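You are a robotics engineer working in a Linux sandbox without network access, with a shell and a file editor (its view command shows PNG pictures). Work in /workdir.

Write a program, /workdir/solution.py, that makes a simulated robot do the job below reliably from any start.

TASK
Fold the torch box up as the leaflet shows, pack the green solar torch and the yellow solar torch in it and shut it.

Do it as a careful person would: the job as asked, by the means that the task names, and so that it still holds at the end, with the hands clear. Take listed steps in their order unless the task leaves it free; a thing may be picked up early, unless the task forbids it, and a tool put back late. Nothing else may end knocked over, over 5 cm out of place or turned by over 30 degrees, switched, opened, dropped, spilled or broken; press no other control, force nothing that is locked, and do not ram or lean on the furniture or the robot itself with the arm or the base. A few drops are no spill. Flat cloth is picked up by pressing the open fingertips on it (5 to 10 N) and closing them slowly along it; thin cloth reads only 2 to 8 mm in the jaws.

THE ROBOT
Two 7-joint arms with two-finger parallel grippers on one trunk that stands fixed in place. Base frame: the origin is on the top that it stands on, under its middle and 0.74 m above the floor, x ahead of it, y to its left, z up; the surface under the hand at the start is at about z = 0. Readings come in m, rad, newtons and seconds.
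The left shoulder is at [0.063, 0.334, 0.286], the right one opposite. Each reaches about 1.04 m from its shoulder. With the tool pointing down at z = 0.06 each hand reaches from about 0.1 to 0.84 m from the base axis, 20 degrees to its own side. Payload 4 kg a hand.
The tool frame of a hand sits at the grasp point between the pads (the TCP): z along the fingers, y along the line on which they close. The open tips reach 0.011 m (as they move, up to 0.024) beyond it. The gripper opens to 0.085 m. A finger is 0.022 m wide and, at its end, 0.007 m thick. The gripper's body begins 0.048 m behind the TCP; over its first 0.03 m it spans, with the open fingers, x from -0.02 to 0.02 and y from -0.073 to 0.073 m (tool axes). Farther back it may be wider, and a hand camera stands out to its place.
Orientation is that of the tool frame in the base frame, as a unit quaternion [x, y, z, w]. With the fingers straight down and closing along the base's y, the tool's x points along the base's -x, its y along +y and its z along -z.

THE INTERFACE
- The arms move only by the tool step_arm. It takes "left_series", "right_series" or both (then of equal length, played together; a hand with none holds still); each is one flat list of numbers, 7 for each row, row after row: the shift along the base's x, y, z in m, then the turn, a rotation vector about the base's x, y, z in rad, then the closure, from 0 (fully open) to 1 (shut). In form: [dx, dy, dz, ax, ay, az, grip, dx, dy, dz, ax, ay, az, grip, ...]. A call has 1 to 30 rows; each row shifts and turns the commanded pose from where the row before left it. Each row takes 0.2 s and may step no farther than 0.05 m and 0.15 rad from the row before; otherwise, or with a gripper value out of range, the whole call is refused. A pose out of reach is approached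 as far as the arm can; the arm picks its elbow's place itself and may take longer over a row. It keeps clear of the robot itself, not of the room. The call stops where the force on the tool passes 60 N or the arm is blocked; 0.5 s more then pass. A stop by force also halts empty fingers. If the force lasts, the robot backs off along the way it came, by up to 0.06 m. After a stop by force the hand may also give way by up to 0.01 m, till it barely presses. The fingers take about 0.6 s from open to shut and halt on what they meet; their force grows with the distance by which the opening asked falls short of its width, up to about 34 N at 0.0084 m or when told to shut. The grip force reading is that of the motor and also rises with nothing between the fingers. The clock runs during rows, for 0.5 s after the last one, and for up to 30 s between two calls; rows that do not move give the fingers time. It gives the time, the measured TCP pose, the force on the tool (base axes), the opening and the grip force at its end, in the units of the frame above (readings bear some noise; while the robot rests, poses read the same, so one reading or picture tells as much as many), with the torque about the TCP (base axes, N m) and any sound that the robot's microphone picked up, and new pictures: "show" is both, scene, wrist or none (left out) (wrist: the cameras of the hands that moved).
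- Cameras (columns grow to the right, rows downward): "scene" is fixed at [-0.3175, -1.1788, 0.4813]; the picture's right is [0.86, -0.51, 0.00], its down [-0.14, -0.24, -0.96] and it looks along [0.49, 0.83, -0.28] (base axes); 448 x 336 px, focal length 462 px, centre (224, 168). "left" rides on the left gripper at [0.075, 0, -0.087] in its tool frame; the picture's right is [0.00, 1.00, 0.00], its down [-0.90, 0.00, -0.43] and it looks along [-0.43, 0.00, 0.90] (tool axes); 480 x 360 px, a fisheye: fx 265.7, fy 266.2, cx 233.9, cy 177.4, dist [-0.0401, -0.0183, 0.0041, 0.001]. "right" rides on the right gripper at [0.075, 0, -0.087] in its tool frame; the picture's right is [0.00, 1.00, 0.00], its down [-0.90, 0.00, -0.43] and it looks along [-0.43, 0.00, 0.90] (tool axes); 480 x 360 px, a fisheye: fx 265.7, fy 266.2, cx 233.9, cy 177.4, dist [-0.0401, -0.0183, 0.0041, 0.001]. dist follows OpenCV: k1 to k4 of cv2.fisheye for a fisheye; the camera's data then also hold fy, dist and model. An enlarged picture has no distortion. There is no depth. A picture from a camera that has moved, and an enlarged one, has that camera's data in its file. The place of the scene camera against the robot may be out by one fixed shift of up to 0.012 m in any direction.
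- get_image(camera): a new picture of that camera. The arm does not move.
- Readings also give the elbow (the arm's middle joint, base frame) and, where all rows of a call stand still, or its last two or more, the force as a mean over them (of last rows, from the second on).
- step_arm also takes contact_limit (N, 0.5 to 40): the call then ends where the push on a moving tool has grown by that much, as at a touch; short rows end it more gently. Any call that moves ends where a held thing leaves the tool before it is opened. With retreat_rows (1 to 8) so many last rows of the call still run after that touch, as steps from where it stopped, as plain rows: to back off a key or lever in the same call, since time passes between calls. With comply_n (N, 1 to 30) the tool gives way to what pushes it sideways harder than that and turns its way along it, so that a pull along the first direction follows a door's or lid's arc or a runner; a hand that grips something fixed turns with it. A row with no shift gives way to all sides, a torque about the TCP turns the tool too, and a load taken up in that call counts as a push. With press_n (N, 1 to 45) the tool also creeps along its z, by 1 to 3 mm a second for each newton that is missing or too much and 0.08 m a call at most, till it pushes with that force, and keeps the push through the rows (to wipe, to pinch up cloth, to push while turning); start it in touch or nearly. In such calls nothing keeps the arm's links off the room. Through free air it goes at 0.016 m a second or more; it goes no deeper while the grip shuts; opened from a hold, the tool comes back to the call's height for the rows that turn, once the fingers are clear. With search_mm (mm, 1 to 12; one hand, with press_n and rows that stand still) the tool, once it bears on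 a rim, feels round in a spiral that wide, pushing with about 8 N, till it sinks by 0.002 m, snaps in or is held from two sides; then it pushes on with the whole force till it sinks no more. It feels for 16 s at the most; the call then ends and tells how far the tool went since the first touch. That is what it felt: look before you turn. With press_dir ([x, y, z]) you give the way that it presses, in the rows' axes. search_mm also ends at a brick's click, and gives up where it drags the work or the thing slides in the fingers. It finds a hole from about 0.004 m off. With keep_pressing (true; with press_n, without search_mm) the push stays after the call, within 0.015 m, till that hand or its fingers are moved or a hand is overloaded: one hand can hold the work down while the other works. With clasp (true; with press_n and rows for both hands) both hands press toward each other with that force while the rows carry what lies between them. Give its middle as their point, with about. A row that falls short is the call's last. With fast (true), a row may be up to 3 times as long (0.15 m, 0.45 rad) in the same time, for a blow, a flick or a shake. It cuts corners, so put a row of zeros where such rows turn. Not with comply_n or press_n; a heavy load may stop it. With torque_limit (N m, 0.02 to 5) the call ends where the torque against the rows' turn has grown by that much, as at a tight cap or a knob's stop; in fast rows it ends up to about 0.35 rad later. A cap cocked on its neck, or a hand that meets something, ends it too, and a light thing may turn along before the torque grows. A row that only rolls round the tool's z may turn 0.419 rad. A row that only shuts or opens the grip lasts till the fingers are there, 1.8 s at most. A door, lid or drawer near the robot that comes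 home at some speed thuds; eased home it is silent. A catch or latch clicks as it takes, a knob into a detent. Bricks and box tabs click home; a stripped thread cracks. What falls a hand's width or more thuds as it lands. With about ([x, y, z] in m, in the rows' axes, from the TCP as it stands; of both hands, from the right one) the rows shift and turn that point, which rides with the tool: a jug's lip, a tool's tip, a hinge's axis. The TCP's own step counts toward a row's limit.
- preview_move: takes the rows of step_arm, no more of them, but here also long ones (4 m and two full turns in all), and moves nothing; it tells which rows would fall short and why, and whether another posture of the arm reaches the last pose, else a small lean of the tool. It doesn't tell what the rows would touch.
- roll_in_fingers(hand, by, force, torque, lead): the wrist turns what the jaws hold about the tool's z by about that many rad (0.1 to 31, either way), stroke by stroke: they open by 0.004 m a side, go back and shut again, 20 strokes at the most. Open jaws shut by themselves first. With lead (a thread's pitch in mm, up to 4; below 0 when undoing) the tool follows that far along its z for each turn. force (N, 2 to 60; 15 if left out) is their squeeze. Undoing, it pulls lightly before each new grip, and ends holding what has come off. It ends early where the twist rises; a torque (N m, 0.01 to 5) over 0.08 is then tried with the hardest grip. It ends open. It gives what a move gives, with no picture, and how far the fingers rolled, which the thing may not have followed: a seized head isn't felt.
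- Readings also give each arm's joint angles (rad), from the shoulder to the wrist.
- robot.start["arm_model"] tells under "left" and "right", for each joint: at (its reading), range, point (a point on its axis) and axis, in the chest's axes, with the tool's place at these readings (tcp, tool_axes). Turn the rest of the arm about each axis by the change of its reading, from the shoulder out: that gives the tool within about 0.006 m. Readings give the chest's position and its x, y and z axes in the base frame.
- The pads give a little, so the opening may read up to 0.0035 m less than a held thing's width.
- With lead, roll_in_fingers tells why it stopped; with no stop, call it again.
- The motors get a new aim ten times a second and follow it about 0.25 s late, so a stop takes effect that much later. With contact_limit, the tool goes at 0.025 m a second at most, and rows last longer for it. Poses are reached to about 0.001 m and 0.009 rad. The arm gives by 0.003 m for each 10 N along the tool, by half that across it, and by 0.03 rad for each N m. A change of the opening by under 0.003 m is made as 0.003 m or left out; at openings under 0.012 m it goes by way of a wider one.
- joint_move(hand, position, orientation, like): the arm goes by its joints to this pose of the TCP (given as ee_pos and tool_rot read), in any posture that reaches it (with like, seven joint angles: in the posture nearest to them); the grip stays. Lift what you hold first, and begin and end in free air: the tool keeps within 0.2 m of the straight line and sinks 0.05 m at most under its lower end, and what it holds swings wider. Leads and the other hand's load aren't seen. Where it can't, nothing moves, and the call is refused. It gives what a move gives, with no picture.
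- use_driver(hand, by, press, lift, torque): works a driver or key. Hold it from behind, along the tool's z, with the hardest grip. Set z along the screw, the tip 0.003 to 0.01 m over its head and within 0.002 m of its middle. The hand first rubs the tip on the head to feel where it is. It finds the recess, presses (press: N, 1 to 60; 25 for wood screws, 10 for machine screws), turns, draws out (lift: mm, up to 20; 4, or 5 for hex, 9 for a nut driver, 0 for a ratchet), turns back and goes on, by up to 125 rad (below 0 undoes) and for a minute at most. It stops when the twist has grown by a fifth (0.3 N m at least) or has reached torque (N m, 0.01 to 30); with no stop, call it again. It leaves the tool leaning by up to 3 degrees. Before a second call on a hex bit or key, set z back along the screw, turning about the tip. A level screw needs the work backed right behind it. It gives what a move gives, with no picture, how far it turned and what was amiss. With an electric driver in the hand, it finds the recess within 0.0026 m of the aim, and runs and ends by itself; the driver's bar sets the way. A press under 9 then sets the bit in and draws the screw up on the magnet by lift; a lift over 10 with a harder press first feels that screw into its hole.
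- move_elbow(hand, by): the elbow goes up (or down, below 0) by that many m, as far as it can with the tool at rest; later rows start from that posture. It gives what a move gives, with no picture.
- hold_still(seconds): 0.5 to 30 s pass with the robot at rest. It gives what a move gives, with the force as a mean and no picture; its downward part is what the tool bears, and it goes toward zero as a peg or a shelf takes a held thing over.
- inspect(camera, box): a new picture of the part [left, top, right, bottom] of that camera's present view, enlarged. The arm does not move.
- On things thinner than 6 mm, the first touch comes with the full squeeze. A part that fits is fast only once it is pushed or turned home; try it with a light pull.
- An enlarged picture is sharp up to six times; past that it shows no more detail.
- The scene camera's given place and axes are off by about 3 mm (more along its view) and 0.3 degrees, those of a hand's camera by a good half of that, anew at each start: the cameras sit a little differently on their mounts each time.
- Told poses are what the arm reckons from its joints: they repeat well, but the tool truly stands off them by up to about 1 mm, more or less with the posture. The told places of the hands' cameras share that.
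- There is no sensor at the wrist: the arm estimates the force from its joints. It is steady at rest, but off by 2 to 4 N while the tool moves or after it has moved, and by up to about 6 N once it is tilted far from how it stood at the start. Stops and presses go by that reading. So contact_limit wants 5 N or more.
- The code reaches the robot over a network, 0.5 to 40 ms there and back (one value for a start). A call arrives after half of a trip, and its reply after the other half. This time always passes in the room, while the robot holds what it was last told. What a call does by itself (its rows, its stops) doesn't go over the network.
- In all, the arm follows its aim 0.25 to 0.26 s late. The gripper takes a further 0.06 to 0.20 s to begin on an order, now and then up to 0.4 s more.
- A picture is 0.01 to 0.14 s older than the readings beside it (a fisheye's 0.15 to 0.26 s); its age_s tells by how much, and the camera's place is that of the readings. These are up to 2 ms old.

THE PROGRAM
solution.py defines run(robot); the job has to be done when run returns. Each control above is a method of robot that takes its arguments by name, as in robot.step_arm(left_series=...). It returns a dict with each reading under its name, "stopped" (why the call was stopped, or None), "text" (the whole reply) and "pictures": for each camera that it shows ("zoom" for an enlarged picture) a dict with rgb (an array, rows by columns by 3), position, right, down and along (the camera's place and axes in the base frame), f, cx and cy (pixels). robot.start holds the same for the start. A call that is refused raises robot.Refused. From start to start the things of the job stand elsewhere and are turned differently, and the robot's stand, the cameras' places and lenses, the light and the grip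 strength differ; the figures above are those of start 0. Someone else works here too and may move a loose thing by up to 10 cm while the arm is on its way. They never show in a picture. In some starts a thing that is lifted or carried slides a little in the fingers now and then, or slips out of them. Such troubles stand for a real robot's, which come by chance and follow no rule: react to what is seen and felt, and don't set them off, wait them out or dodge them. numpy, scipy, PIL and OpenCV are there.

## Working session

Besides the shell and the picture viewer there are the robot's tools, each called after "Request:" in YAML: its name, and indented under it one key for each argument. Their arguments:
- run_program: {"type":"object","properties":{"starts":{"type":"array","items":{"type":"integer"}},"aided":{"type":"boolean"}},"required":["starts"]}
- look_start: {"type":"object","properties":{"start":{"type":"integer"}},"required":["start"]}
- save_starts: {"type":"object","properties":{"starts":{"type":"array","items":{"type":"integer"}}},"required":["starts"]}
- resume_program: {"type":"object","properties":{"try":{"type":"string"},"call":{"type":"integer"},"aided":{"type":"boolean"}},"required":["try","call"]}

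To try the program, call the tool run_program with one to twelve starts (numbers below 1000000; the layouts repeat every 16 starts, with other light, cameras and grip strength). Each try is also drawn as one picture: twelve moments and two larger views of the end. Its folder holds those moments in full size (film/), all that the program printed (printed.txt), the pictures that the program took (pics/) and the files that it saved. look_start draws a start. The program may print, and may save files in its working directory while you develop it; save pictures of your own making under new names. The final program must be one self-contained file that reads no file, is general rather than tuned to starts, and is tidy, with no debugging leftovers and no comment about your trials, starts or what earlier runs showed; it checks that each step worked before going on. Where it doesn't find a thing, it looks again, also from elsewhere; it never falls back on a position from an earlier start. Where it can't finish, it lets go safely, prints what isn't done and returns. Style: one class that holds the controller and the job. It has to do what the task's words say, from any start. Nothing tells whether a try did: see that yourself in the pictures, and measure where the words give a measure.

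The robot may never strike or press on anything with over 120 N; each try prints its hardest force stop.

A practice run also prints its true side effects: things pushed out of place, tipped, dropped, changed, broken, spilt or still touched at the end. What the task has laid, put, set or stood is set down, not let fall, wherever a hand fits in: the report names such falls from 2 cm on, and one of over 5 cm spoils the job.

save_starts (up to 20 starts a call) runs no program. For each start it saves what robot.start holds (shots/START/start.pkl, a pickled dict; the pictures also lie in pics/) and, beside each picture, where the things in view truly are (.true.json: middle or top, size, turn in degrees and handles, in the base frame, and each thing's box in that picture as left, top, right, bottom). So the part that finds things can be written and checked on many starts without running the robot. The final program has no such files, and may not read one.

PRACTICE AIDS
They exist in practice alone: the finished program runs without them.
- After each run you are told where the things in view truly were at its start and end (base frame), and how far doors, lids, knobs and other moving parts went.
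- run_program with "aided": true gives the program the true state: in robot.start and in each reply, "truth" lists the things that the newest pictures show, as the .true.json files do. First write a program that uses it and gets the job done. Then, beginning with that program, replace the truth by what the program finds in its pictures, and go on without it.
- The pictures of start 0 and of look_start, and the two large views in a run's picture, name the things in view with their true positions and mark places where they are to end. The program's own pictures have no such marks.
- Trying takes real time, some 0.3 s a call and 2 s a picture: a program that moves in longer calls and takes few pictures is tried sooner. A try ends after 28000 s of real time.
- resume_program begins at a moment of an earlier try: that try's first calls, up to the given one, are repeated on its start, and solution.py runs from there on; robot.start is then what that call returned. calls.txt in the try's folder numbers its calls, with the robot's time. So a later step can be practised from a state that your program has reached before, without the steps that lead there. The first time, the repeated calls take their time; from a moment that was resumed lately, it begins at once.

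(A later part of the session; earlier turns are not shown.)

```bash
cd /workdir; cat src/a_head.py
```

```text
"""Fold the torch box, pack the two solar torches in it and shut it."""
import collections
import contextlib
import functools
import itertools
import re

import cv2
import numpy as np
from scipy.spatial import cKDTree
from scipy.spatial.transform import Rotation

HANDS = ("left", "right")
UP = np.array([0.0, 0.0, 1.0])

# The blank, in m. u runs across it and v along it toward the lid, both from the middle of its floor.
CARD = 0.002
SIDE_U, WING_U, END_V, EAR_V, FLAP_V = 0.1037, 0.100, 0.082, 0.080, 0.305
WALL, FRONT, LID, FLAP, WING = 0.066, 0.135, 0.157, 0.058, 0.059
SIDES, ENDS = {1: "right", -1: "left"}, {-1: "front", 1: "back"}

# The torch's cross sections, in m: place along it toward the head, half width, half height, height of the middle.
TORCH = ((-0.0855, 0.020, 0.014, 0.014), (0.036, 0.022, 0.017, 0.025),
         (0.066, 0.029, 0.029, 0.029), (0.0855, 0.030, 0.030, 0.030))
TORCH_GRIP = np.array([-0.014, 0.0, 0.029])
TABLE_HALF = np.array([0.349, 0.599])

# The arm and the hand, in m.
UPPER_ARM, FOREARM, WRIST = 0.4208, 0.3143, 0.3095
TIP, PAD_HALF, PAD_THICK, OPENING = 0.0237, 0.011, 0.0075, 0.085
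# The hand as balls: x, y, y for each m of opening, z, z for full closure, radius. The first three are its camera.
HAND = np.array([[0.08, 0, 0, -0.1, 0, 0.028], [0.055, 0.025, 0, -0.172, 0, 0.025], [0.055, -0.025, 0, -0.172, 0, 0.025],
                 [0, 0, 0, -0.055, 0, 0.022], [0, 0, 0, -0.09, 0, 0.04], [0, 0, 0, -0.125, 0, 0.041]]
                + [[0, side * y, side * spread, z, closing, radius] for side in (1, -1) for y, spread, z, closing, radius in
                   ((0.002, 0.5, 0.0, 0.012, 0.012), (0.003, 0.5, -0.017, 0.012, 0.013), (0.015, 0.5, -0.036, 0.01, 0.018),
                    (0.031, 0.3, -0.058, 0.014, 0.02), (0.046, 0.075, -0.08, 0.018, 0.02))])
ARM_BALLS = 20

# Where the left hand looks from (the right one from opposite): x, y and the heading of its camera.
NEAR_STATIONS = ((0.3, 0.55, 0), (0.28, 0.52, 90), (0.3, 0.13, 0), (0.26, 0.08, -90), (0.24, 0.1, 180))
FAR_STATIONS = ((0.45, 0.3, 0), (0.14, 0.62, 90), (-0.12, 0.58, 90), (-0.22, 0.42, 180))
# Where the box is best worked on: x, and how far from the robot's middle the way that its lid points.
TRAY_STATION, LID_STATION = (0.27, 0.06), (0.245, -0.115)
HOVER, AMPLE = 0.07, 0.03
POSE_SPREAD = {"x": 0.02, "y": 0.02, "yaw": 5.0}

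Plan = collections.namedtuple("Plan", "room hand stroke pin filled")


class Trouble(Exception):
    """A step did not go as planned."""


# ---------------------------------------------------------------------- geometry

def unit(v):
    v = np.asarray(v, float)
    return v / (np.linalg.norm(v, axis=-1, keepdims=True) + 1e-12)


def turn(axis, degrees):
    return cv2.Rodrigues(unit(axis) * np.radians(degrees))[0]


def heading(degrees):
    return np.array([np.cos(np.radians(degrees)), np.sin(np.radians(degrees)), 0.0])


def bearing(v):
    return np.degrees(np.arctan2(v[..., 1], v[..., 0]))


def wrap(degrees):
    return (degrees + 180.0) % 360.0 - 180.0


def raised(outward, degrees):
    """A level direction, tilted up."""
    return np.cos(np.radians(degrees)) * outward + np.sin(np.radians(degrees)) * UP


def downward(camera, lean=0.0, toward=None):
    """Tool axes with the fingers down and the camera on the given side, the wrist leaning over."""
    x, y = unit(camera[:2])
    axes = np.array([[x, y, 0.0], [y, -x, 0.0], [0.0, 0.0, -1.0]])
    return turn([-toward[1], toward[0], 0], lean) @ axes if lean else axes


def tip_reach(opening):
    """How far the fingertips stand out beyond the TCP."""
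    return TIP + 0.93 * (np.sqrt(0.0568 ** 2 - (opening / 2 - 0.0052) ** 2) - 0.0566)


def shifted(keys, by):
    return [(position + by, axes, grip) for position, axes, grip in keys]


def other(hand):
    return HANDS[1 - HANDS.index(hand)]


def balls(start, end, radius, count):
    """A row of balls, each as x, y, z, radius. The ends may be stacks of points."""
    centres = np.linspace(start, end, count, axis=-2)
    return np.concatenate([centres, np.full(centres.shape[:-1] + (1,), radius)], axis=-1)


def gap(a, b):
    """The least distance from each set of balls in a to the balls b."""
    square = (a[..., :3] ** 2).sum(-1)[..., None] + (b[:, :3] ** 2).sum(1) - 2 * a[..., :3] @ b[:, :3].T
    return (np.sqrt(np.maximum(square, 0)) - a[..., 3:] - b[:, 3]).min(axis=(-1, -2))


def clearance(a, cloud):
    """The least distance from each set of balls in a to a cloud of points, told up to 0.06 m at least."""
    return (np.minimum(cloud.query(a[..., :3], distance_upper_bound=0.12)[0], 0.12) - a[..., 3]).min(axis=-1)


def specks(points):
    """Points as balls of no size."""
    return np.column_stack([points, np.zeros(len(points))])


# ---------------------------------------------------------------------- the things' shapes
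# A thing is a dict: x, y and yaw, and for the box the angle of each crease that is bent.

def rim(corners):
    """Points about 0.01 m apart round a polygon."""
    corners = np.array(corners, float)
    return np.vstack([np.linspace(a, b, int(np.linalg.norm(b - a) / 0.01) + 1, endpoint=False)
                      for a, b in zip(corners, np.roll(corners, -1, axis=0))])


@functools.cache
def panels():
    """For each panel of the blank: its parent, a point of their crease, the crease's axis and its rim."""
    def mirrored(*half):
        return [*half, *((-u, v) for u, v in reversed(half))]

    side = ((103.7, -80), (169.5, -80), (169.5, 80), (103.7, 80))
    ear = ((105, 80), (168.5, 80), (168.5, 120), (158.5, 139.5), (105, 139.5))
    wing = ((100, 153), (112, 155.5), (123, 163), (136, 178), (148, 196), (159, 217), (159, 277), (100, 300))
    table = {"floor": (None, (0, 1), mirrored((103.7, -82), (103.7, 82))),
             "front wall": ("floor", (0, -1), mirrored((103.5, -82), (103.5, -148))),
             "wall top": ("front wall", (0, -1), mirrored((102, -148), (102, -153))),
             "inner wall": ("wall top", (0, -1), mirrored((101, -153), (98, -217))),
             "back wall": ("floor", (0, 1), mirrored((103.5, 82), (103.5, 148))),
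             "lid": ("back wall", (0, 1), mirrored((100, 148), (100, 305))),
             "flap": ("lid", (0, 1), mirrored((95.5, 305), (84, 363)))}
    for s, name in SIDES.items():
        table[f"{name} side"] = ("floor", (s, 0), [(s * u, v) for u, v in side])
        table[f"{name} wing"] = ("lid", (s, 0), [(s * u, v) for u, v in wing])
        for e, end in ENDS.items():
            table[f"{name} {end} ear"] = (f"{name} side", (0, e), [(s * u, e * v) for u, v in ear])
    return {name: (parent, np.r_[outline[0], 0] / 1000, np.array([way[1], -way[0], 0.0]),
                   rim([(u / 1000, v / 1000, 0) for u, v in outline]))
            for name, (parent, way, outline) in table.items()}


def place(thing):
    return np.array([thing["x"], thing["y"], 0.0])


def card_frames(box):
    """For each panel, the turn and shift that take it from the flat blank to where it is."""
    frames = {None: (turn(UP, box["yaw"]), place(box) + CARD / 2 * UP)}
    for name, (parent, crease, axis, _) in panels().items():
        axes, origin = frames[parent]
        spin = turn(axis, box[name]) if box.get(name) else np.eye(3)
        frames[name] = axes @ spin, origin + axes @ (crease - spin @ crease)
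    return frames


def card_faces(box):
    frames = card_frames(box)
    return [panel[3] @ frames[name][0].T + frames[name][1] for name, panel in panels().items()]


def torch_faces(torch):
    around = np.radians(np.arange(0, 360, 30))
    rings = np.array([np.column_stack([np.full(12, x), wide * np.cos(around), z + high * np.sin(around)])
                      for x, wide, high, z in TORCH]) @ turn(UP, torch["yaw"]).T + place(torch)
    return [rings[0], rings[-1]] + [np.r_[rings[:, i - 1], rings[::-1, i]] for i in range(12)]


def leaflet_faces(leaflet):
    """A sheet that leans back from its lower edge."""
    corners = [(-0.21, 0, 0), (0.21, 0, 0), (0.21, 0.153, 0.265), (-0.21, 0.153, 0.265)]
    return [rim(corners) @ turn(UP, leaflet["yaw"]).T + place(leaflet)]


def table_faces(table):
    return [np.array([(1, 1, 0), (1, -1, 0), (-1, -1, 0), (-1, 1, 0)]) * [*TABLE_HALF, 0] @ turn(UP, table["yaw"]).T + place(table)]


def covering(faces, rounds=5):
    """Points all over the faces."""
    return np.vstack([face + (face.mean(0) - face) * i / rounds for face in faces for i in range(rounds)])


def torch_points(torch):
    return np.vstack([rim(face)[::2] for face in torch_faces(torch)[::2]])


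# ---------------------------------------------------------------------- pictures
# A view is a dict: a fisheye's place, axes and lens, and for each kind of thing a map of the picture
# that holds 1 where it shows, -1 where it does not, and 0 where something may hide it.

def bend(view, angle):
    return angle * np.polyval([*view["dist"][::-1], 1.0], np.minimum(angle, 1.2) ** 2)


def project(view, points):
    local = (points - view["position"]) @ view["axes"]
    angle = np.arctan2(np.hypot(local[..., 0], local[..., 1]), local[..., 2])
    return view["centre"] + view["focal"] * unit(local[..., :2]) * bend(view, angle)[..., None]


def rays(view, pixels):
    flat = (pixels - view["centre"]) / view["focal"]
    angles = np.linspace(0, 1.5, 150)
    angle = np.interp(np.linalg.norm(flat, axis=-1, keepdims=True), bend(view, angles), angles)
    return np.concatenate([unit(flat) * np.sin(angle), np.cos(angle)], axis=-1) @ view["axes"].T


def hidden(eye, directions, screen):
    """Which of the directions from the eye meet one of the balls."""
    offsets = screen[:, :3] - eye
    square = (offsets ** 2).sum(1) - screen[:, 3] ** 2
    return (directions @ offsets[square > 0].T > np.sqrt(square[square > 0])).any(axis=-1)


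def sample(image, pixels):
    return cv2.remap(image.astype(np.float32), pixels.astype(np.float32), None, cv2.INTER_LINEAR)


def silhouette(view, faces):
    pixels = np.round(16 * project(view, np.vstack(faces))).astype(np.int32)
    mask, first = np.zeros(view["card"].shape, np.uint8), 0
    for face in faces:
        cv2.fillPoly(mask, [pixels[first:first + len(face)]], 1, shift=4)
        first += len(face)
    return mask


def colour_maps(rgb, covered):
    hsv = cv2.cvtColor(cv2.GaussianBlur(rgb.astype(np.float32) / 255, (0, 0), 0.7), cv2.COLOR_RGB2HSV)
    hue, colour, light = hsv.transpose(2, 0, 1)
    dark = cv2.dilate((light < 0.17).astype(np.uint8), np.ones((3, 3))) > 0
    card = (hue > 15) & (hue < 50) & (colour > 0.2) & (colour < 0.62)
    table = (hue > 135) & (hue < 180) & (colour > 0.2) & (light > 0.24)
    yellow = (hue > 44) & (hue < 75) & (colour > np.where(hue > 53, 0.45, 0.62))
    green = (hue > 75) & (hue < 135) & (colour > 0.52)
    torch = (yellow | green) & ~dark
    near_torch = cv2.dilate(cv2.morphologyEx(torch.astype(np.uint8), cv2.MORPH_OPEN, np.ones((3, 3))), np.ones((9, 9))) > 0
    paper = (colour < 0.17) & (light > 0.72)
    kinds = {"card": (card & ~near_torch & ~dark, ~card & ~near_torch & ~dark),
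             "table": (table, ~table & ~card & ~near_torch & ~paper),
             "torch": (torch, card & (hue < 46) & (light > 0.3) & ~dark | table),
             "green": (green & ~dark, yellow & ~dark), "paper": (paper, table)}
    return {kind: (yes.astype(np.int8) - no) * ~covered for kind, (yes, no) in kinds.items()}


def charted(views):
    """What most of the views show at each point of the table's plane, as a view from far overhead."""
    cells = np.mgrid[-0.7:0.9:0.004, -1:1:0.004, 0:1][..., 0].transpose(1, 2, 0)
    pixels = [project(view, cells) for view in views]
    chart = {"cells": cells, "position": np.array([0, 0, 100.0]), "axes": np.array([[0, 1, 0], [1, 0, 0], [0, 0, -1.0]]),
             "centre": np.array([1, 0.7]) / 0.004, "focal": 100 / 0.004, "dist": []}
    for kind in ("card", "table", "torch", "paper"):
        chart[kind] = np.clip(sum(sample(view[kind], p) for view, p in zip(views, pixels)).round(), -1, 1).astype(np.int8)
    chart["table"][chart["table"] < 0] = -5
    return chart


def overlap(views, kind, faces):
    """By how many pixels those that bear the faces out outnumber those that speak against them."""
    return sum(int((silhouette(view, faces).view(np.int8) * view[kind]).sum(dtype=np.int32)) for view in views)


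def agreement(views, kind, faces):
    """The share of the telling pixels that bear the faces out, and the number of those that do."""
    seen = np.concatenate([view[kind][silhouette(view, faces) > 0] for view in views])
    return (seen > 0).sum() / max((seen != 0).sum(), 1), (seen > 0).sum()


def settle(views, kind, shape, starts, step, finest, creases=()):
    """Shift, turn and bend a thing, from each of the starts, till it covers its colour best."""
    best = None
    for thing in starts:
        score, size = overlap(views, kind, shape(thing)), step
        while size >= finest:
            before = score
            for key, scale in itertools.product(("x", "y", "yaw", *creases), (1, -1)):
                trial = {**thing, key: thing[key] + scale * size * (1 if key in "xy" else 400)}
                trial_score = overlap(views, kind, shape(trial))
                if trial_score > score + 60 * (key in creases):
                    thing, score = trial, trial_score
            size /= 1 if score > before else 2
        if best is None or score > best[0]:
            best = score, thing
    return {**best[1], "yaw": wrap(best[1]["yaw"])}


def remounted(view, change):
    """The view with its camera shifted and turned a little, in the camera's own axes."""
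    return {**view, "position": view["position"] + view["axes"] @ change[:3],
            "axes": view["axes"] @ cv2.Rodrigues(np.array(change[3:], float))[0]}


def edge_offsets(view, faces, reach):
    """Along the model's outline: which rim points lie on it, its normals, and how far out the card's edge shows."""
    points = project(view, np.vstack(faces))
    ahead = project(view, np.vstack([np.roll(face, -1, axis=0) for face in faces]))
    index = np.tile(np.arange(len(points)), 2)
    normals = unit(np.r_[ahead - points, points - ahead])[:, ::-1] * [1, -1]
    steps = np.arange(-reach, reach + 1)
    lines = ((points + ahead) / 2)[index, None] + steps[:, None] * normals[:, None]
    model, seen = sample(silhouette(view, faces), lines), sample(view["card"], lines)
    good = ((model[:, steps < -1] > 0.5).all(1) & (model[:, steps > 1] < 0.5).all(1)
            & (sample(view["card"] != 0, lines) > 0.9).all(1) & (seen[:, 0] > 0.9) & (seen[:, -1] < -0.9))
    return index[good], normals[good], seen[good].sum(1) / 2


def fit_card(views, box, spreads, mount_spread=1e-6):
    """Lay the model's outline on the card's edges. Returns the box and a correction for each hand's camera."""
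    def middles(values):
        return np.vstack([(face + np.roll(face, -1, axis=0)) / 2 for face in card_faces(values)])

    def moved(change):
        return {**box, **{key: box[key] + change[i] for i, key in enumerate(spreads)}}

    mounts = {hand: slice(len(spreads) + 6 * i, len(spreads) + 6 * i + 6) for i, hand in enumerate(HANDS)}
    scale = np.r_[list(spreads.values()), np.tile(np.repeat([1.0, 1.7], 3), 2) * mount_spread, 0.5]
    change = np.zeros(len(scale))
    for reach in (12, 8, 5, 5):
        points = middles(moved(change))
        nudged = [middles(moved(change + nudge)) for nudge in 0.01 * np.diag(scale)[:len(spreads)]]
        rows, errors = [np.eye(len(scale))], [-change / scale]
        for told in views:
            mount = mounts[told["hand"]]
            view = remounted(told, change[mount])
            index, normals, offsets = edge_offsets(view, card_faces(moved(change)), reach)
            pixels = project(view, points[index])
            slopes = np.zeros((len(scale), len(index), 2))
            slopes[:len(spreads)] = [project(view, p[index]) - pixels for p in nudged]
            slopes[mount] = [project(remounted(view, nudge), points[index]) - pixels for nudge in 0.01 * np.diag(scale[mount])]
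            slopes[-1] = 0.01 * scale[-1] * normals
            offsets = offsets - change[-1]
            weights = 0.7 / np.sqrt(1 + (5 * offsets / reach) ** 2)
            rows.append(100 * (slopes * normals).sum(2).T * weights[:, None])
            errors.append(offsets * weights)
        change += scale * np.linalg.lstsq(np.vstack(rows), np.concatenate(errors), rcond=None)[0]
    return moved(change), {hand: change[mount] for hand, mount in mounts.items()}
```

```bash
cd /workdir; cat src/b_motion.py src/c_look.py
```

```text
class TorchPacker:
    def __init__(self, robot):
        self.robot, self.reading = robot, robot.start
        self.aim = {hand: self.pose(hand) for hand in HANDS}
        self.grip = {hand: float(np.clip(1 - self.width(hand) / OPENING, 0, 1)) for hand in HANDS}
        self.shoulder = {hand: np.r_[robot.start["arm_model"][hand]["point"][0][:2], robot.start["chest position"][2]]
                         for hand in HANDS}
        self.column = {hand: balls(self.shoulder[hand] * [1, 1, 0], self.shoulder[hand], 0.05, 7) for hand in HANDS}
        self.post = np.vstack([[[0, 0, 0.0, 0.052], [0, 0, 0.035, 0.05]],
                               balls([0.052, 0, 0.11], [-0.08, 0, 0.11], 0.025, 6),
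                               balls([0, 0, 0.1], [-0.12, 0, 0.85], 0.022, 22)])
        self.mount = {hand: np.zeros(6) for hand in HANDS}
        self.camera = {}
        self.holding = dict.fromkeys(HANDS)
        self.box, self.torches, self.packed = None, [], []
        self.table = None
        self.leaflet = cKDTree(np.zeros((0, 3)))
        self.outcomes = [{}]
        self.attempt = self.clicks = 0
        self.wary = True

    # ------------------------------------------------------------------ readings and rows

    def pose(self, hand):
        return (np.array(self.reading[hand + "_ee_pos"]),
                Rotation.from_quat(self.reading[hand + "_tool_rot"]).as_matrix())

    def width(self, hand):
        return self.reading[hand + "_grip_width"]

    def force(self, hand):
        return np.array(self.reading[hand + "_ft_force"])

    def call(self, name, **arguments):
        try:
            reply = getattr(self.robot, name)(**arguments)
        except self.robot.Refused as refusal:
            raise Trouble(f"the robot refused {name}: {refusal}") from refusal
        if "left_ee_pos" in reply:
            self.reading = reply
        self.clicks += sum(line.count("click") for line in reply["text"].splitlines() if line.startswith("heard"))
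        return reply

    def divided(self, hand, keys, step, swing):
        """A key for each row on the way through the keys: (position, axes) or (position, axes, grip), None for no change."""
        path = [(*self.aim[hand], self.grip[hand])]
        for key in keys:
            position, axes, grip = path[-1]
            shift = np.zeros(3) if key[0] is None else key[0] - position
            spin = np.zeros(3) if key[1] is None else Rotation.from_matrix(key[1] @ axes.T).as_rotvec()
            closing = key[2] - grip if len(key) > 2 else 0.0
            count = int(np.ceil(max(np.linalg.norm(shift) / step, np.linalg.norm(spin) / swing, 0.5) - 1e-6))
            path += [(position + part * shift, cv2.Rodrigues(part * spin)[0] @ axes, grip + part * closing)
                     for part in np.arange(1, count + 1) / count]
        return path[1:]

    def move(self, hand, keys, step=0.04, swing=0.14, rest=0, **options):
        """Play the keys. Tells whether the call ended at a touch that was asked for."""
        path = self.divided(hand, [*keys, *[(None, None)] * rest], step, swing)
        while path:
            part, path = path[:30], path[30:]
            rows = [[*(b[0] - a[0]), *Rotation.from_matrix(b[1] @ a[1].T).as_rotvec(), np.clip(b[2], 0, 1)]
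                    for a, b in zip([self.aim[hand], *part], part)]
            reply = self.call("step_arm", **{hand + "_series": np.ravel(rows).tolist()}, **options)
            stop = reply["stopped"] or ("short of its aim" if "out of reach" in reply["text"] else "")
            row = re.search(r"row (\d+)", stop)
            done = min(int(row[1]), len(part)) - 1 if row else len(part) - 1
            self.aim[hand], self.grip[hand] = self.pose(hand) if stop else part[done][:2], part[done][2]
            if "as much as was asked" in stop:
                return True
            if "left the tool" in stop and not self.holding[hand]:
                path = self.divided(hand, part[done + 1:] + path or part[-1:], step, swing)
            elif stop:
                raise Trouble(f"the {hand} hand was {stop}")
        return False

    def shift(self, hand, by, **options):
        return self.move(hand, [(self.aim[hand][0] + by, None)], **options)

    def lower(self, hand, *keys):
        """Go down to a pose at which nothing should be in the way."""
        if self.move(hand, keys, contact_limit=12):
            raise Trouble(f"something is in the way of the {hand} hand")

    def set_grip(self, hand, grip):
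        self.move(hand, [(None, None, grip)], rest=2)

    def take_hold(self, hand, what, *grips):
        self.holding[hand] = what
        self.move(hand, [(None, None, grip) for grip in grips], rest=3)

    def release(self, hand, grip):
        self.set_grip(hand, grip)
        self.holding[hand] = None

    def wait(self, seconds):
        self.call("hold_still", seconds=seconds)

    # ------------------------------------------------------------------ the arms' own shape

    def posture(self, hand, positions, axes):
        """For each pose, with the elbow up: the elbow, the last joint's roll and the slack to the joints' ends."""
        offset = positions - WRIST * axes[..., 2] - self.shoulder[hand]
        span, line = np.linalg.norm(offset, axis=-1), unit(offset)
        reach = np.clip(span, 0.2, 0.73)[..., None]
        foot = (UPPER_ARM ** 2 - FOREARM ** 2 + reach ** 2) / (2 * reach)
        elbow = foot * line + np.sqrt(UPPER_ARM ** 2 - foot ** 2) * unit(UP - line[..., 2:] * line)
        wrist_bend = np.arccos(np.clip((unit(offset - elbow) * axes[..., 2]).sum(-1), -1, 1))
        camera = axes[..., 0] + axes[..., 2, :1] * (axes[..., 2] - UP) / (1 - axes[..., 2, 2:])
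        roll = np.radians(wrap(bearing(camera) - bearing(line)))
        slack = np.min([span - 0.243, 0.72 - span, 0.1 * (2.0 - wrist_bend), 0.1 * (2.85 - abs(roll)),
                        0.1 * (2.8 - abs(np.radians(bearing(line)))), np.linalg.norm(offset[..., :2], axis=-1) - 0.14], axis=0)
        return self.shoulder[hand] + elbow, roll, slack

    def arm(self, hand, positions, axes, grips, elbows):
        """For each pose, the balls of the arm and then those of the hand."""
        wrists, grips = positions - WRIST * axes[..., 2], np.asarray(grips)[..., None]
        local = np.stack(np.broadcast_arrays(HAND[:, 0], HAND[:, 1] + HAND[:, 2] * (1 - grips) * OPENING,
                                             HAND[:, 3] + HAND[:, 4] * grips), axis=-1)
        centres = positions[..., None, :] + local @ np.swapaxes(axes, -1, -2)
        return np.concatenate([balls(self.shoulder[hand] + 0 * elbows, elbows, 0.052, 9), balls(elbows, wrists, 0.05, 7),
                               balls(wrists, positions - 0.165 * axes[..., 2], 0.046, 4),
                               np.concatenate([centres, 0 * centres[..., :1] + HAND[:, 5:]], axis=-1)], axis=-2)

    def shape(self, hand, keys, chained=True):
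        """For each key, the balls that the arm fills and its room to its own ends and to what stands fixed."""
        positions, axes, grips = (np.array(part) for part in zip(*keys))
        elbows, roll, slack = self.posture(hand, positions, axes)
        if chained:
            slack[1:][abs(np.diff(roll)) > np.pi] = -1.0
        filled = self.arm(hand, positions, axes, grips, elbows)
        return filled, np.min([slack, gap(filled[:, ARM_BALLS - 4:], self.column[hand]), clearance(filled, self.leaflet),
                               gap(filled, np.vstack([self.post, self.column[other(hand)]]))], axis=0)

    def standing(self, hand):
        """The balls that the arm fills now."""
        return self.arm(hand, *self.pose(hand), self.grip[hand], np.array(self.reading[hand + "_elbow"]))

    def fixtures(self):
        return np.vstack([self.post, *self.column.values()])

    # ------------------------------------------------------------------ ways through the air

    def sweep(self, hand, points, first_axes, last_axes):
        """Poses along a polyline; the hand spins the way that its last joint has room for."""
        points = np.array(points)
        run = np.r_[0, np.cumsum(np.linalg.norm(np.diff(points, axis=0), axis=1) + 1e-6)]
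        leans, rolls = [], []
        for point, axes in ((points[0], first_axes), (points[-1], last_axes)):
            leans.append(unit(np.cross(-UP, axes[:, 2])) * np.arccos(np.clip(-axes[2, 2], -1, 1)))
            rolls.append(wrap(bearing(cv2.Rodrigues(-leans[-1])[0] @ axes[:, 0]) - bearing(point - self.shoulder[hand])))
        count = int(np.ceil(max(run[-1] / 0.04, abs(rolls[1] - rolls[0]) / 15,
                                np.linalg.norm(leans[1] - leans[0]) / 0.12, 1)))
        poses = []
        for part in np.arange(1, count + 1) / count:
            point = np.array([np.interp(part * run[-1], run, points[:, i]) for i in range(3)])
            camera = heading(bearing(point - self.shoulder[hand]) + rolls[0] + part * (rolls[1] - rolls[0]))
            poses.append((point, cv2.Rodrigues(leans[0] + part * (leans[1] - leans[0]))[0] @ downward(camera)))
        return poses

    def route(self, hand, start, goal, obstacle, load=None):
        """The shortest clear way up, across and down from one key to another, or None.

        load holds the points of what the hand carries, in the tool's axes; that stays over the table."""
        things = cKDTree(self.things())
        ends, slack = self.shape(hand, [start, goal], chained=False)
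        wanted = min(0.02, slack.min() - 0.004, gap(ends, obstacle).min() - 0.004)
        ways = []
        for height in (0.12, 0.17, 0.23, 0.29, 0.35):
            first, last = (np.r_[end[0][:2], max(end[0][2], height)] for end in (start, goal))
            angles = np.linspace(*(bearing(p - self.shoulder[hand]) for p in (first, last)), 7)[1:-1]
            ways.append([first, last])
            ways += [[first, np.array([x, y, (first[2] + last[2]) / 2]), last]
                     for x, y in itertools.product((0.12, 0.2, 0.28, 0.36, 0.44), np.arange(-0.6, 0.61, 0.1))]
            ways += [[first, *(self.shoulder[hand] * [1, 1, 0] + radius * heading(a) + UP * first[2] for a in angles), last]
                     for radius in (0.27, 0.31, 0.36)]
        ways.sort(key=lambda way: np.linalg.norm(np.diff([start[0], *way, goal[0]], axis=0), axis=1).sum())
        best, best_room = None, min(0.0, wanted - 0.004)
        for way in ways:
            air = [(way[0], start[1], start[2])] + [(*pose, goal[2]) for pose in self.sweep(hand, way, start[1], goal[1])]
            filled, slack = self.shape(hand, air + [goal])
            room = min(slack.min(), gap(filled, obstacle).min(), clearance(filled[:-1], things).min() + wanted - 0.02)
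            if load is not None and room > best_room:
                carried = specks(np.vstack([position + load @ axes.T for position, axes, _ in air]))
                middles = carried[:, :3].reshape(len(air), -1, 3).mean(1)
                support = self.support(middles)
                room = min(room, gap(carried, np.vstack([obstacle, self.fixtures()])) + 0.01,
                           clearance(carried, things), clearance(carried, self.leaflet),
                           max(0.03 + support.min() - min(0.05, support[0], support[-1]), 0.008))
            if room >= wanted:
                return air + [goal]
            if room > best_room:
                best, best_room = air + [goal], room
        return best

    def travel(self, hand, position, axes, grip=None, load=None):
        """Bring the hand through the air to a pose that is itself in the air."""
        self.aim[hand] = self.pose(hand)
        goal = np.array(position, float), axes, self.grip[hand] if grip is None else grip
        keys = self.route(hand, (*self.aim[hand], self.grip[hand]), goal, self.standing(other(hand)), load)
        if keys is None:
            raise Trouble(f"there is no clear way for the {hand} hand")
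        low = position[2] < 0.2
        self.move(hand, keys[:-1] if low else keys, step=0.045 if load is None else 0.03, swing=0.148)
        if low:
            self.lower(hand, goal)
        if np.linalg.norm(self.pose(hand)[0] - position) > 0.002:
            self.aim[hand] = self.pose(hand)
            self.move(hand, [goal], step=0.02)
        if np.linalg.norm(self.posture(hand, *goal[:2])[0] - self.reading[hand + "_elbow"]) > 0.04:
            self.call("move_elbow", hand=hand, by=0.3)

    def home(self, hand):
        side = np.sign(self.shoulder[hand][1])
        return self.shoulder[hand] * [1, 1, 0] + 0.38 * heading(50 * side) + 0.22 * UP, downward(heading(50 * side)), 1.0

    def go_home(self, hand):
        if np.linalg.norm(self.pose(hand)[0] - self.home(hand)[0]) > 0.01:
            if self.route(hand, (*self.pose(hand), self.grip[hand]), self.home(hand), self.standing(other(hand))) is None:
                self.travel(other(hand), *self.home(other(hand)))
            self.travel(hand, *self.home(hand))
        if abs(self.reading[hand + "_joint angles"][2]) > 0.5:
            self.straighten(hand, *self.home(hand)[:2])

    def straighten(self, hand, position, axes):
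        self.call("joint_move", hand=hand, position=[float(x) for x in position],
                  orientation=Rotation.from_matrix(axes).as_quat().tolist(), like=[0, 0.05, 0, 1.8, 0, 1.3, 0])
        self.aim[hand] = self.pose(hand)

    def unwind(self):
        """From the start, bring each arm to its own side with the elbow up and the camera outward."""
        for hand in sorted(HANDS, key=lambda h: -self.pose(h)[0][1] * self.shoulder[h][1]):
            x, y, _ = self.aim[hand][0]
            self.move(hand, [((x, y, 0.36), None), ((min(x, 0.38), y, 0.36), None, 1.0)])
            position, axes, _ = self.home(hand)
            self.straighten(hand, position + 0.1 * UP, axes)

    # ------------------------------------------------------------------ looking

    def screen(self, hand, own):
        """The balls that may hide things from a hand's camera, given those of its own arm."""
        return np.vstack([np.vstack([self.fixtures(), self.standing(other(hand)), own[:ARM_BALLS]]) + [0, 0, 0, 0.008],
                          own[ARM_BALLS + 3:]])

    def view(self, hand):
        self.move(hand, [(None, None)], rest=1)
        picture = self.call("get_image", camera=hand)["pictures"][hand]
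        view = remounted({"hand": hand, "position": np.array(picture["position"]), "dist": list(picture["dist"]),
                          "axes": np.column_stack([picture["right"], picture["down"], picture["along"]]),
                          "centre": np.array([picture["cx"], picture["cy"]]),
                          "focal": np.array([picture["f"], picture["fy"]])}, self.mount[hand])
        position, axes = self.pose(hand)
        self.camera[hand] = {**view, "position": (view["position"] - position) @ axes, "axes": axes.T @ view["axes"]}
        height, width = picture["rgb"].shape[:2]
        pixels = np.stack(np.meshgrid(np.arange(0.5, width, 2), np.arange(0.5, height, 2)), axis=-1)
        covered = hidden(view["position"], rays(view, pixels), self.screen(hand, self.standing(hand)))
        return {**view, **colour_maps(picture["rgb"], covered.repeat(2, 0).repeat(2, 1)[:height, :width])}

    def look(self, spot, targets, before=()):
        """A view from above the spot that shows as many of the targets as can be, from elsewhere than before."""
        options = []
        for hand, angle, dx, dy in itertools.product(HANDS, range(0, 360, 90), (0, 0.06, -0.06, 0.12), (0, 0.08, -0.08, 0.16, -0.16)):
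            camera, way = self.camera[hand], heading(self.box["yaw"] + angle)
            axes, eye = downward(way, 10, -way), spot * [1, 1, 0] + 0.02 * way + [dx, dy, 0.39]
            key = eye - axes @ camera["position"], axes, 1.0
            filled, slack = self.shape(hand, [key])
            if min(slack[0], gap(filled[0], self.shape(other(hand), [self.home(other(hand))])[0][0])) < 0.015:
                continue
            pixels = project({**camera, "position": eye, "axes": axes @ camera["axes"]}, targets)
            shown = (abs(pixels - camera["centre"]) < camera["centre"] - 8).all(1)
            shown &= ~hidden(eye, unit(targets - eye), np.vstack([self.fixtures(), filled[0, :ARM_BALLS], filled[0, ARM_BALLS + 3:]]))
            again = sum(view["hand"] == hand and view["axes"][:, 0] @ axes[:, 1] > 0.7 for view in before)
            options.append((shown.mean() - np.hypot(dx, dy) - again - 0.15 * np.linalg.norm(key[0] - self.pose(hand)[0]), hand, key))
        if not options:
            raise Trouble("no hand can look there")
        _, hand, key = max(options, key=lambda option: option[0])
        self.go_home(other(hand))
        self.travel(hand, *key)
        return self.view(hand)

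    def overview(self, stations):
        """Views from high stations, each given for the left hand as x, y and the camera's heading."""
        views = []
        for hand in HANDS:
            side = np.sign(self.shoulder[hand][1])
            self.go_home(other(hand))
            for x, y, camera in stations:
                key = np.array([x, side * y, 0.33]), downward(heading(side * camera)), 1.0
                if self.shape(hand, [key])[1][0] > 0.01:
                    self.travel(hand, *key)
                    views.append(self.view(hand))
        return views

    def survey(self):
        """Find the table, the blank, the leaflet and the torches, and correct the cameras' mounts on the blank."""
        views = []
        for stations in (NEAR_STATIONS, FAR_STATIONS):
            views += self.overview(stations)
            chart = charted(views)
            self.table = settle([chart], "table", table_faces, [{"x": 0, "y": 0, "yaw": yaw} for yaw in (0, 60, 120)], 0.08, 0.001)
            self.find_leaflet(chart, views)
            card = chart["cells"][(chart["card"] > 0) & (self.support(chart["cells"]) > 0)]
            x, y, _ = np.median(card, axis=0) if len(card) else np.zeros(3)
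            box = settle([chart], "card", card_faces, [{"x": x, "y": y, "yaw": yaw} for yaw in range(0, 360, 30)], 0.04, 0.002)
            if agreement([chart], "card", card_faces(box))[0] > 0.92:
                self.box, mount = fit_card(views, box, POSE_SPREAD, 0.0015)
                self.mount = {hand: self.mount[hand] + mount[hand] for hand in HANDS}
                views = [remounted(view, mount[view["hand"]]) for view in views]
                self.torches = self.search_torches(views)
                if len(self.torches) == 2:
                    return
        raise Trouble("the torches are not both in sight" if self.box else "the blank is not in sight")

    def support(self, points):
        """How far inside the table's edge the points lie."""
        return (TABLE_HALF - abs((points[..., :3] - place(self.table)) @ turn(UP, self.table["yaw"])[:, :2])).min(axis=-1)

    def find_leaflet(self, chart, views):
        paper = cv2.morphologyEx((chart["paper"] > 0).astype(np.uint8), cv2.MORPH_OPEN, np.ones((3, 3))) > 0
        points = chart["cells"][paper & (self.support(chart["cells"]) > 0.01)]
        if len(points) > 300:
            x, y, _ = np.median(points, axis=0)
            starts = [{"x": x, "y": y, "yaw": self.table["yaw"] + yaw} for yaw in range(0, 360, 90)]
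            self.leaflet = cKDTree(covering(leaflet_faces(settle(views, "paper", leaflet_faces, starts, 0.04, 0.002)), 12))

    def search_torches(self, views):
        """The torches that the views show on the table, at most two, the greener one first."""
        chart = charted(views)
        coloured = (chart["torch"] > 0) & (self.support(chart["cells"]) > 0.005)
        count, labels = cv2.connectedComponents(cv2.morphologyEx(coloured.astype(np.uint8), cv2.MORPH_CLOSE, np.ones((7, 7))))
        blobs = sorted((chart["cells"][labels == label] for label in range(1, count)), key=len, reverse=True)
        found = []
        for blob in [blob for blob in blobs if len(blob) > 40][:5] * 2:
            near = [view for view in views if (sample(view["torch"], project(view, blob[None, ::5] + 0.02 * UP)) > 0).any()]
            if len(found) < 2 and near:
                spots = blob[len(blob) // 8::len(blob) // 4]
                starts = [{"x": x, "y": y, "yaw": yaw} for x, y, _ in spots for yaw in range(0, 360, 60)]
                torch = settle(near, "torch", torch_faces, starts, 0.03, 0.003)
                share, pixels = agreement(near, "torch", torch_faces(torch))
                if share > 0.85 and pixels > 500 and self.support(place(torch)) > 0.01:
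                    found.append((-overlap(near, "green", torch_faces(torch)) / pixels, torch))
                    views = [{**view, "torch": np.where(silhouette(view, torch_faces(torch)), np.int8(-1), view["torch"])}
                             for view in views]
        return [torch for _, torch in sorted(found, key=lambda pair: pair[0])]

    def see_box(self):
        """Look at the box anew: where it is, which of the outcomes came about, and how its panels stand."""
        def likeliest(pose):
            return max(({**guess, **pose} for guess in guesses),
                       key=lambda b: overlap(views, "card", card_faces(b)) + 100 * ({**guesses[0], **pose} == b))

        views, guesses = [], [{**self.box, **outcome} for outcome in self.outcomes]
        creases = [name for name in ("back wall", "lid") if name in self.outcomes[0]]
        for again in range(3):
            views.append(self.look(self.at(0, 0.04), np.vstack(card_faces(guesses[0]))[::4], views))
            starts = [{**guess, "x": guess["x"] + dx, "y": guess["y"] + dy} for guess in (guesses[0], likeliest({}))
                      for dx, dy in itertools.product((0, -0.07, 0.07)[:1 + 2 * again], repeat=2)]
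            box = settle(views, "card", card_faces, starts, 0.02, 0.002)
            box = settle(views, "card", card_faces, [likeliest({key: box[key] for key in POSE_SPREAD})], 0.016, 0.002, creases)
            box = fit_card(views, box, {**POSE_SPREAD, **self.loose(box)})[0]
            share, pixels = agreement(views, "card", card_faces(box))
            if share > 0.92 and pixels > 8000:
                self.box, self.outcomes = box, [{}]
                return views
        raise Trouble("the box does not look as it should")

    @staticmethod
    def loose(box):
        """The creases whose angle may differ from what was last known, and by how many degrees."""
        locked = box.get("inner wall") == 90
        spreads = {}
        for name in panels():
            if box.get(name) and not (name.endswith("ear") and box[name] > 45) and name not in ("wall top", "inner wall"):
                spreads[name] = 0.7 if locked and (name.endswith("side") or name == "front wall") else 4.0
        return spreads

    def check_box(self, hand):
        """With a hand about to go down: make sure that nobody has moved the box."""
        if self.wary:
            views = [self.view(hand)]
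            box = settle(views, "card", card_faces, [self.box], 0.032, 0.004)
            gain = overlap(views, "card", card_faces(box)) - overlap(views, "card", card_faces(self.box))
            if gain > 3000 and np.linalg.norm(place(box) - place(self.box)) > 0.01:
                self.wary = False
                raise Trouble("the box is not where it was")

    def sort_torches(self, torches):
        """Tell the torches that are yet to be packed from those that are: one alone has to leave room for the other."""
        self.torches, self.packed = [], []
        local = [(torch_points(torch) - place(self.box)) @ turn(UP, self.box["yaw"]) for torch in torches]
        within = [self.angle("inner wall") == 90 and (abs(points[:, :2]) < [SIDE_U + 0.004, END_V + 0.004]).all() for points in local]
        for torch, points, inside in zip(torches, local, within):
            if inside and (all(within) or points[:, 1].max() < 0.02 or points[:, 1].min() > 0.004):
                self.packed.append((points[:, 1].mean(), wrap(torch["yaw"] - self.box["yaw"])))
            else:
                self.torches.append(torch)

    def see_torches(self):
        """Find both torches anew, from above where they were or else from all round."""
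        views = [self.look(place(torch), torch_points(torch)) for torch in self.torches]
        views.append(self.look(place(self.box), card_faces(self.box)[0], views))
        for stations in ((), NEAR_STATIONS, FAR_STATIONS):
            views += self.overview(stations) if stations else []
            torches = self.search_torches(views)
            if len(torches) == 2:
                return self.sort_torches(torches)
        raise Trouble("the torches are not both in sight")
```

```bash
cd /workdir; cat src/d_plan.py
```

```text
    # ------------------------------------------------------------------ planning a step

    @property
    def across(self):
        return heading(self.box["yaw"])

    @property
    def along(self):
        return heading(self.box["yaw"] + 90)

    @property
    def far(self):
        """The sign of u on the side that is away from the robot."""
        return 1 if self.across[0] > 0 else -1

    def at(self, u, v, z=0.0):
        return place(self.box) + u * self.across + v * self.along + z * UP

    def angle(self, panel):
        return self.box.get(panel, 0.0)

    def side_point(self, side, v, z):
        """The point at a height z over the middle of the upper part of a standing side."""
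        return self.at(side * (SIDE_U + 0.054 * np.cos(np.radians(self.angle(f"{SIDES[side]} side")))), v, z)

    def things(self):
        """Points on the box and on the torches that are not in a hand."""
        lying = [torch_points(torch) for torch in self.torches if not torch.get("held")]
        return np.vstack([np.zeros((0, 3)), *lying, *([covering(card_faces(self.box))] if self.box else [])])

    @contextlib.contextmanager
    def supposing(self, changes):
        box, self.box = self.box, {**self.box, **changes}
        try:
            yield
        finally:
            self.box = box

    def box_room(self, card):
        """What the box has to spare, filling these points: to the robot, the leaflet and the table's edge."""
        weight = np.array([np.vstack(card_faces(self.box)).mean(0), place(self.box)])
        standing = specks(card[card[:, 2] > 0.005])
        return min(gap(standing, self.fixtures()) - 0.002, clearance(standing, self.leaflet) - 0.008,
                   self.support(weight).min() - 0.035)

    def pins(self, spots):
        """The ways (cost, key) to hold the card down at one of the spots (cost, u, v)."""
        leans = [(0, UP)] + [(25, heading(self.box["yaw"] + way)) for way in range(0, 360, 45)]
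        tools = [(0.0001 * lean[0], downward(heading(self.box["yaw"] + camera), *lean))
                 for camera in range(0, 360, 90) for lean in leans]
        spots = [(cost, self.at(u, v, CARD)) for cost, u, v in spots if self.support(self.at(u, v)) > 0.02]
        return [(cost + extra, (point + abs(axes[2, :2]) @ [PAD_HALF, PAD_THICK] * UP - TIP * axes[:, 2], axes, 1.0))
                for cost, point in spots for extra, axes in tools]

    def backstops(self):
        """The ways (cost, key) to stand the shut fingertips behind the upright back wall."""
        tools = [downward(heading(self.box["yaw"] + camera), lean, self.along) for camera in range(0, 360, 90) for lean in (20, 30)]
        return [(0.1 * abs(u), (self.at(u, END_V + 0.0025 + abs(self.along @ axes[:, :2]) @ [PAD_HALF, PAD_THICK], 0.03)
                                - TIP * axes[:, 2], axes, 1.0)) for u in (0, -0.03, 0.03) for axes in tools]

    def stands(self, hand, helps, card):
        """Those of the helps (cost, key) that a hand has room for, the best first."""
        if not helps:
            return []
        costs, keys = zip(*helps)
        filled, slack = self.shape(hand, keys, chained=False)
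        slack = np.minimum(slack, self.shape(hand, [(p + HOVER * UP, axes, 1.0) for p, axes, _ in keys], chained=False)[1])
        slack[slack > 0] = np.minimum(slack[slack > 0], clearance(filled[slack > 0], card) + 0.01)
        order = np.argsort(costs - np.minimum(slack, AMPLE))
        return [(slack[i], costs[i], keys[i], filled[i]) for i in order if slack[i] > 0]

    def share(self, strokes, helps=None, card=None, joins=0.0, chained=True):
        """The plan with the most room: a hand, one of the strokes (cost, keys, details), and one of the helps for the other.

        The helper stays at home till the share joins of the stroke is done. card holds the points that the card will fill."""
        best, best_score = None, -1.0
        chance = np.random.default_rng(self.attempt)
        for hand in HANDS:
            resting = self.shape(other(hand), [self.home(other(hand))])[0][0]
            partners = None if helps else [(AMPLE, 0.0, None, resting)]
            for cost, keys, details in strokes:
                cost += chance.uniform(0, 0.003 * self.attempt)
                if AMPLE - cost <= best_score:
                    continue
                spread = [keys[i] for i in np.unique(np.linspace(0, len(keys) - 1, 14).round().astype(int))]
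                filled, slack = self.shape(hand, [(keys[0][0] + HOVER * UP, *keys[0][1:])] + spread, chained)
                early, late = (part.reshape(-1, 4) for part in np.split(filled, [int(joins * len(filled))]))
                slack = min(slack.min(), AMPLE, gap(resting, early) if joins else AMPLE)
                if slack <= 0 or slack - cost <= best_score:
                    continue
                if partners is None:
                    partners = self.stands(other(hand), helps(), cKDTree(card[(card[:, 2] > 0.012) & (joins == 0)]))
                for pin_slack, pin_cost, pin, pin_filled in partners:
                    if min(pin_slack, AMPLE) - pin_cost - cost <= best_score:
                        break
                    room = min(slack, pin_slack, gap(pin_filled, late))
                    if room > 0 and room - pin_cost - cost > best_score:
                        best = Plan(room, hand, details, pin, np.vstack([early, late, pin_filled]))
                        best_score = room - pin_cost - cost
        return best

    def station(self, favourite):
        """The pose square to the robot at a given x, and shifted by a given amount the way that the lid points."""
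        way = np.sign(self.along[1])
        return {"x": favourite[0], "y": way * favourite[1], "yaw": 90 - 90 * way}

    def places(self, favourite):
        """Poses for the box, those near the favourite one first."""
        middle = self.station(favourite)
        changes = itertools.product(np.arange(-0.12, 0.07, 0.015), np.arange(-0.18, 0.19, 0.03), (0, -12, 12, -24, 24))
        for dx, dy, spin in sorted(changes, key=lambda c: np.hypot(c[0], 0.6 * c[1]) + 0.002 * abs(c[2])):
            yield {"x": middle["x"] + dx, "y": middle["y"] + dy, "yaw": middle["yaw"] + spin}

    def plan_drag(self, pose):
        """A way to slide the box to the pose by one of its standing sides, or None."""
        start = np.array([self.box["x"], self.box["y"], self.box["yaw"]])
        end = np.array([pose["x"], pose["y"], start[2] + wrap(pose["yaw"] - start[2])])
        for share in (0.5, (1, 0, 1), (0, 1, 0), (1, 0, 0)):
            corner = start + (end - start) * share
            path = [dict(zip(("x", "y", "yaw"), p)) for p in np.r_[np.linspace(start, corner, 6), np.linspace(corner, end, 6)[1:]]]
            cards, rooms, grasps = [], [], collections.defaultdict(list)
            for step in path:
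                with self.supposing(step):
                    cards.append(covering(card_faces(self.box), 3))
                    rooms.append([self.box_room(cards[-1]), clearance(specks(cards[-1]), self.leaflet) - 0.008])
                    for side, v, facing in itertools.product(self.handles(), (0, -0.045, 0.045), (1, -1)):
                        grasps[side, v, facing].append((self.side_point(side, v, WALL - 0.024 + TIP), downward(facing * self.along), 0.55))
            if (np.min(rooms, axis=0) > np.minimum(rooms[0], 0) - 0.002).all():
                plan = self.share([(0.05 * abs(v), keys, (keys, pose)) for (_, v, _), keys in grasps.items()])
                if plan and plan.room > 0.004:
                    return plan._replace(filled=np.vstack([plan.filled, specks(np.vstack(cards))]))
        return None

    def handles(self):
        return [side for side, name in SIDES.items() if self.angle(f"{name} side") > 75]

    def prepare(self, strokes, helps, states, favourite, joins=0.0):
        """Plan a step in which the card goes through the states; first move the box and the torches if need be."""
        def plan_at(pose):
            with self.supposing(pose):
                card = local @ turn(UP, self.box["yaw"]).T + place(self.box)
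                plan = self.share(strokes(), helps, card, joins) if self.box_room(card) > 0 else None
                return plan and plan._replace(filled=np.vstack([plan.filled, specks(card)]))

        wanted = 0.012
        for _ in range(6):
            local = np.vstack([covering(card_faces({**self.box, **state, "x": 0, "y": 0, "yaw": 0})) for state in [{}, *states]])
            local = local[np.unique((local / 0.006).round(), axis=0, return_index=True)[1]]
            plan, haul = plan_at({}), None
            if self.handles() and not (plan and plan.room > wanted):
                for option, pose in itertools.islice(((o, p) for p in self.places(favourite) if (o := plan_at(p))), 25):
                    if option.room > (plan.room if plan else 0) + 0.003 and (way := self.plan_drag(pose)):
                        plan, haul = option, way
                        if plan.room > 0.016:
                            break
            if plan is None:
                raise Trouble("there is no place where the hands can do this")
            filled = np.vstack([plan.filled, haul.filled]) if haul else plan.filled
            filled = filled[filled[:, 2] - filled[:, 3] < 0.08]
            blocking = [torch for torch in self.torches if clearance(filled, cKDTree(torch_points(torch))) < 0.012]
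            if blocking:
                self.park(blocking[0], filled)
            elif haul:
                self.drag(haul)
                wanted = 0.003
            else:
                return plan
        raise Trouble("the box does not stay where it is put")
```

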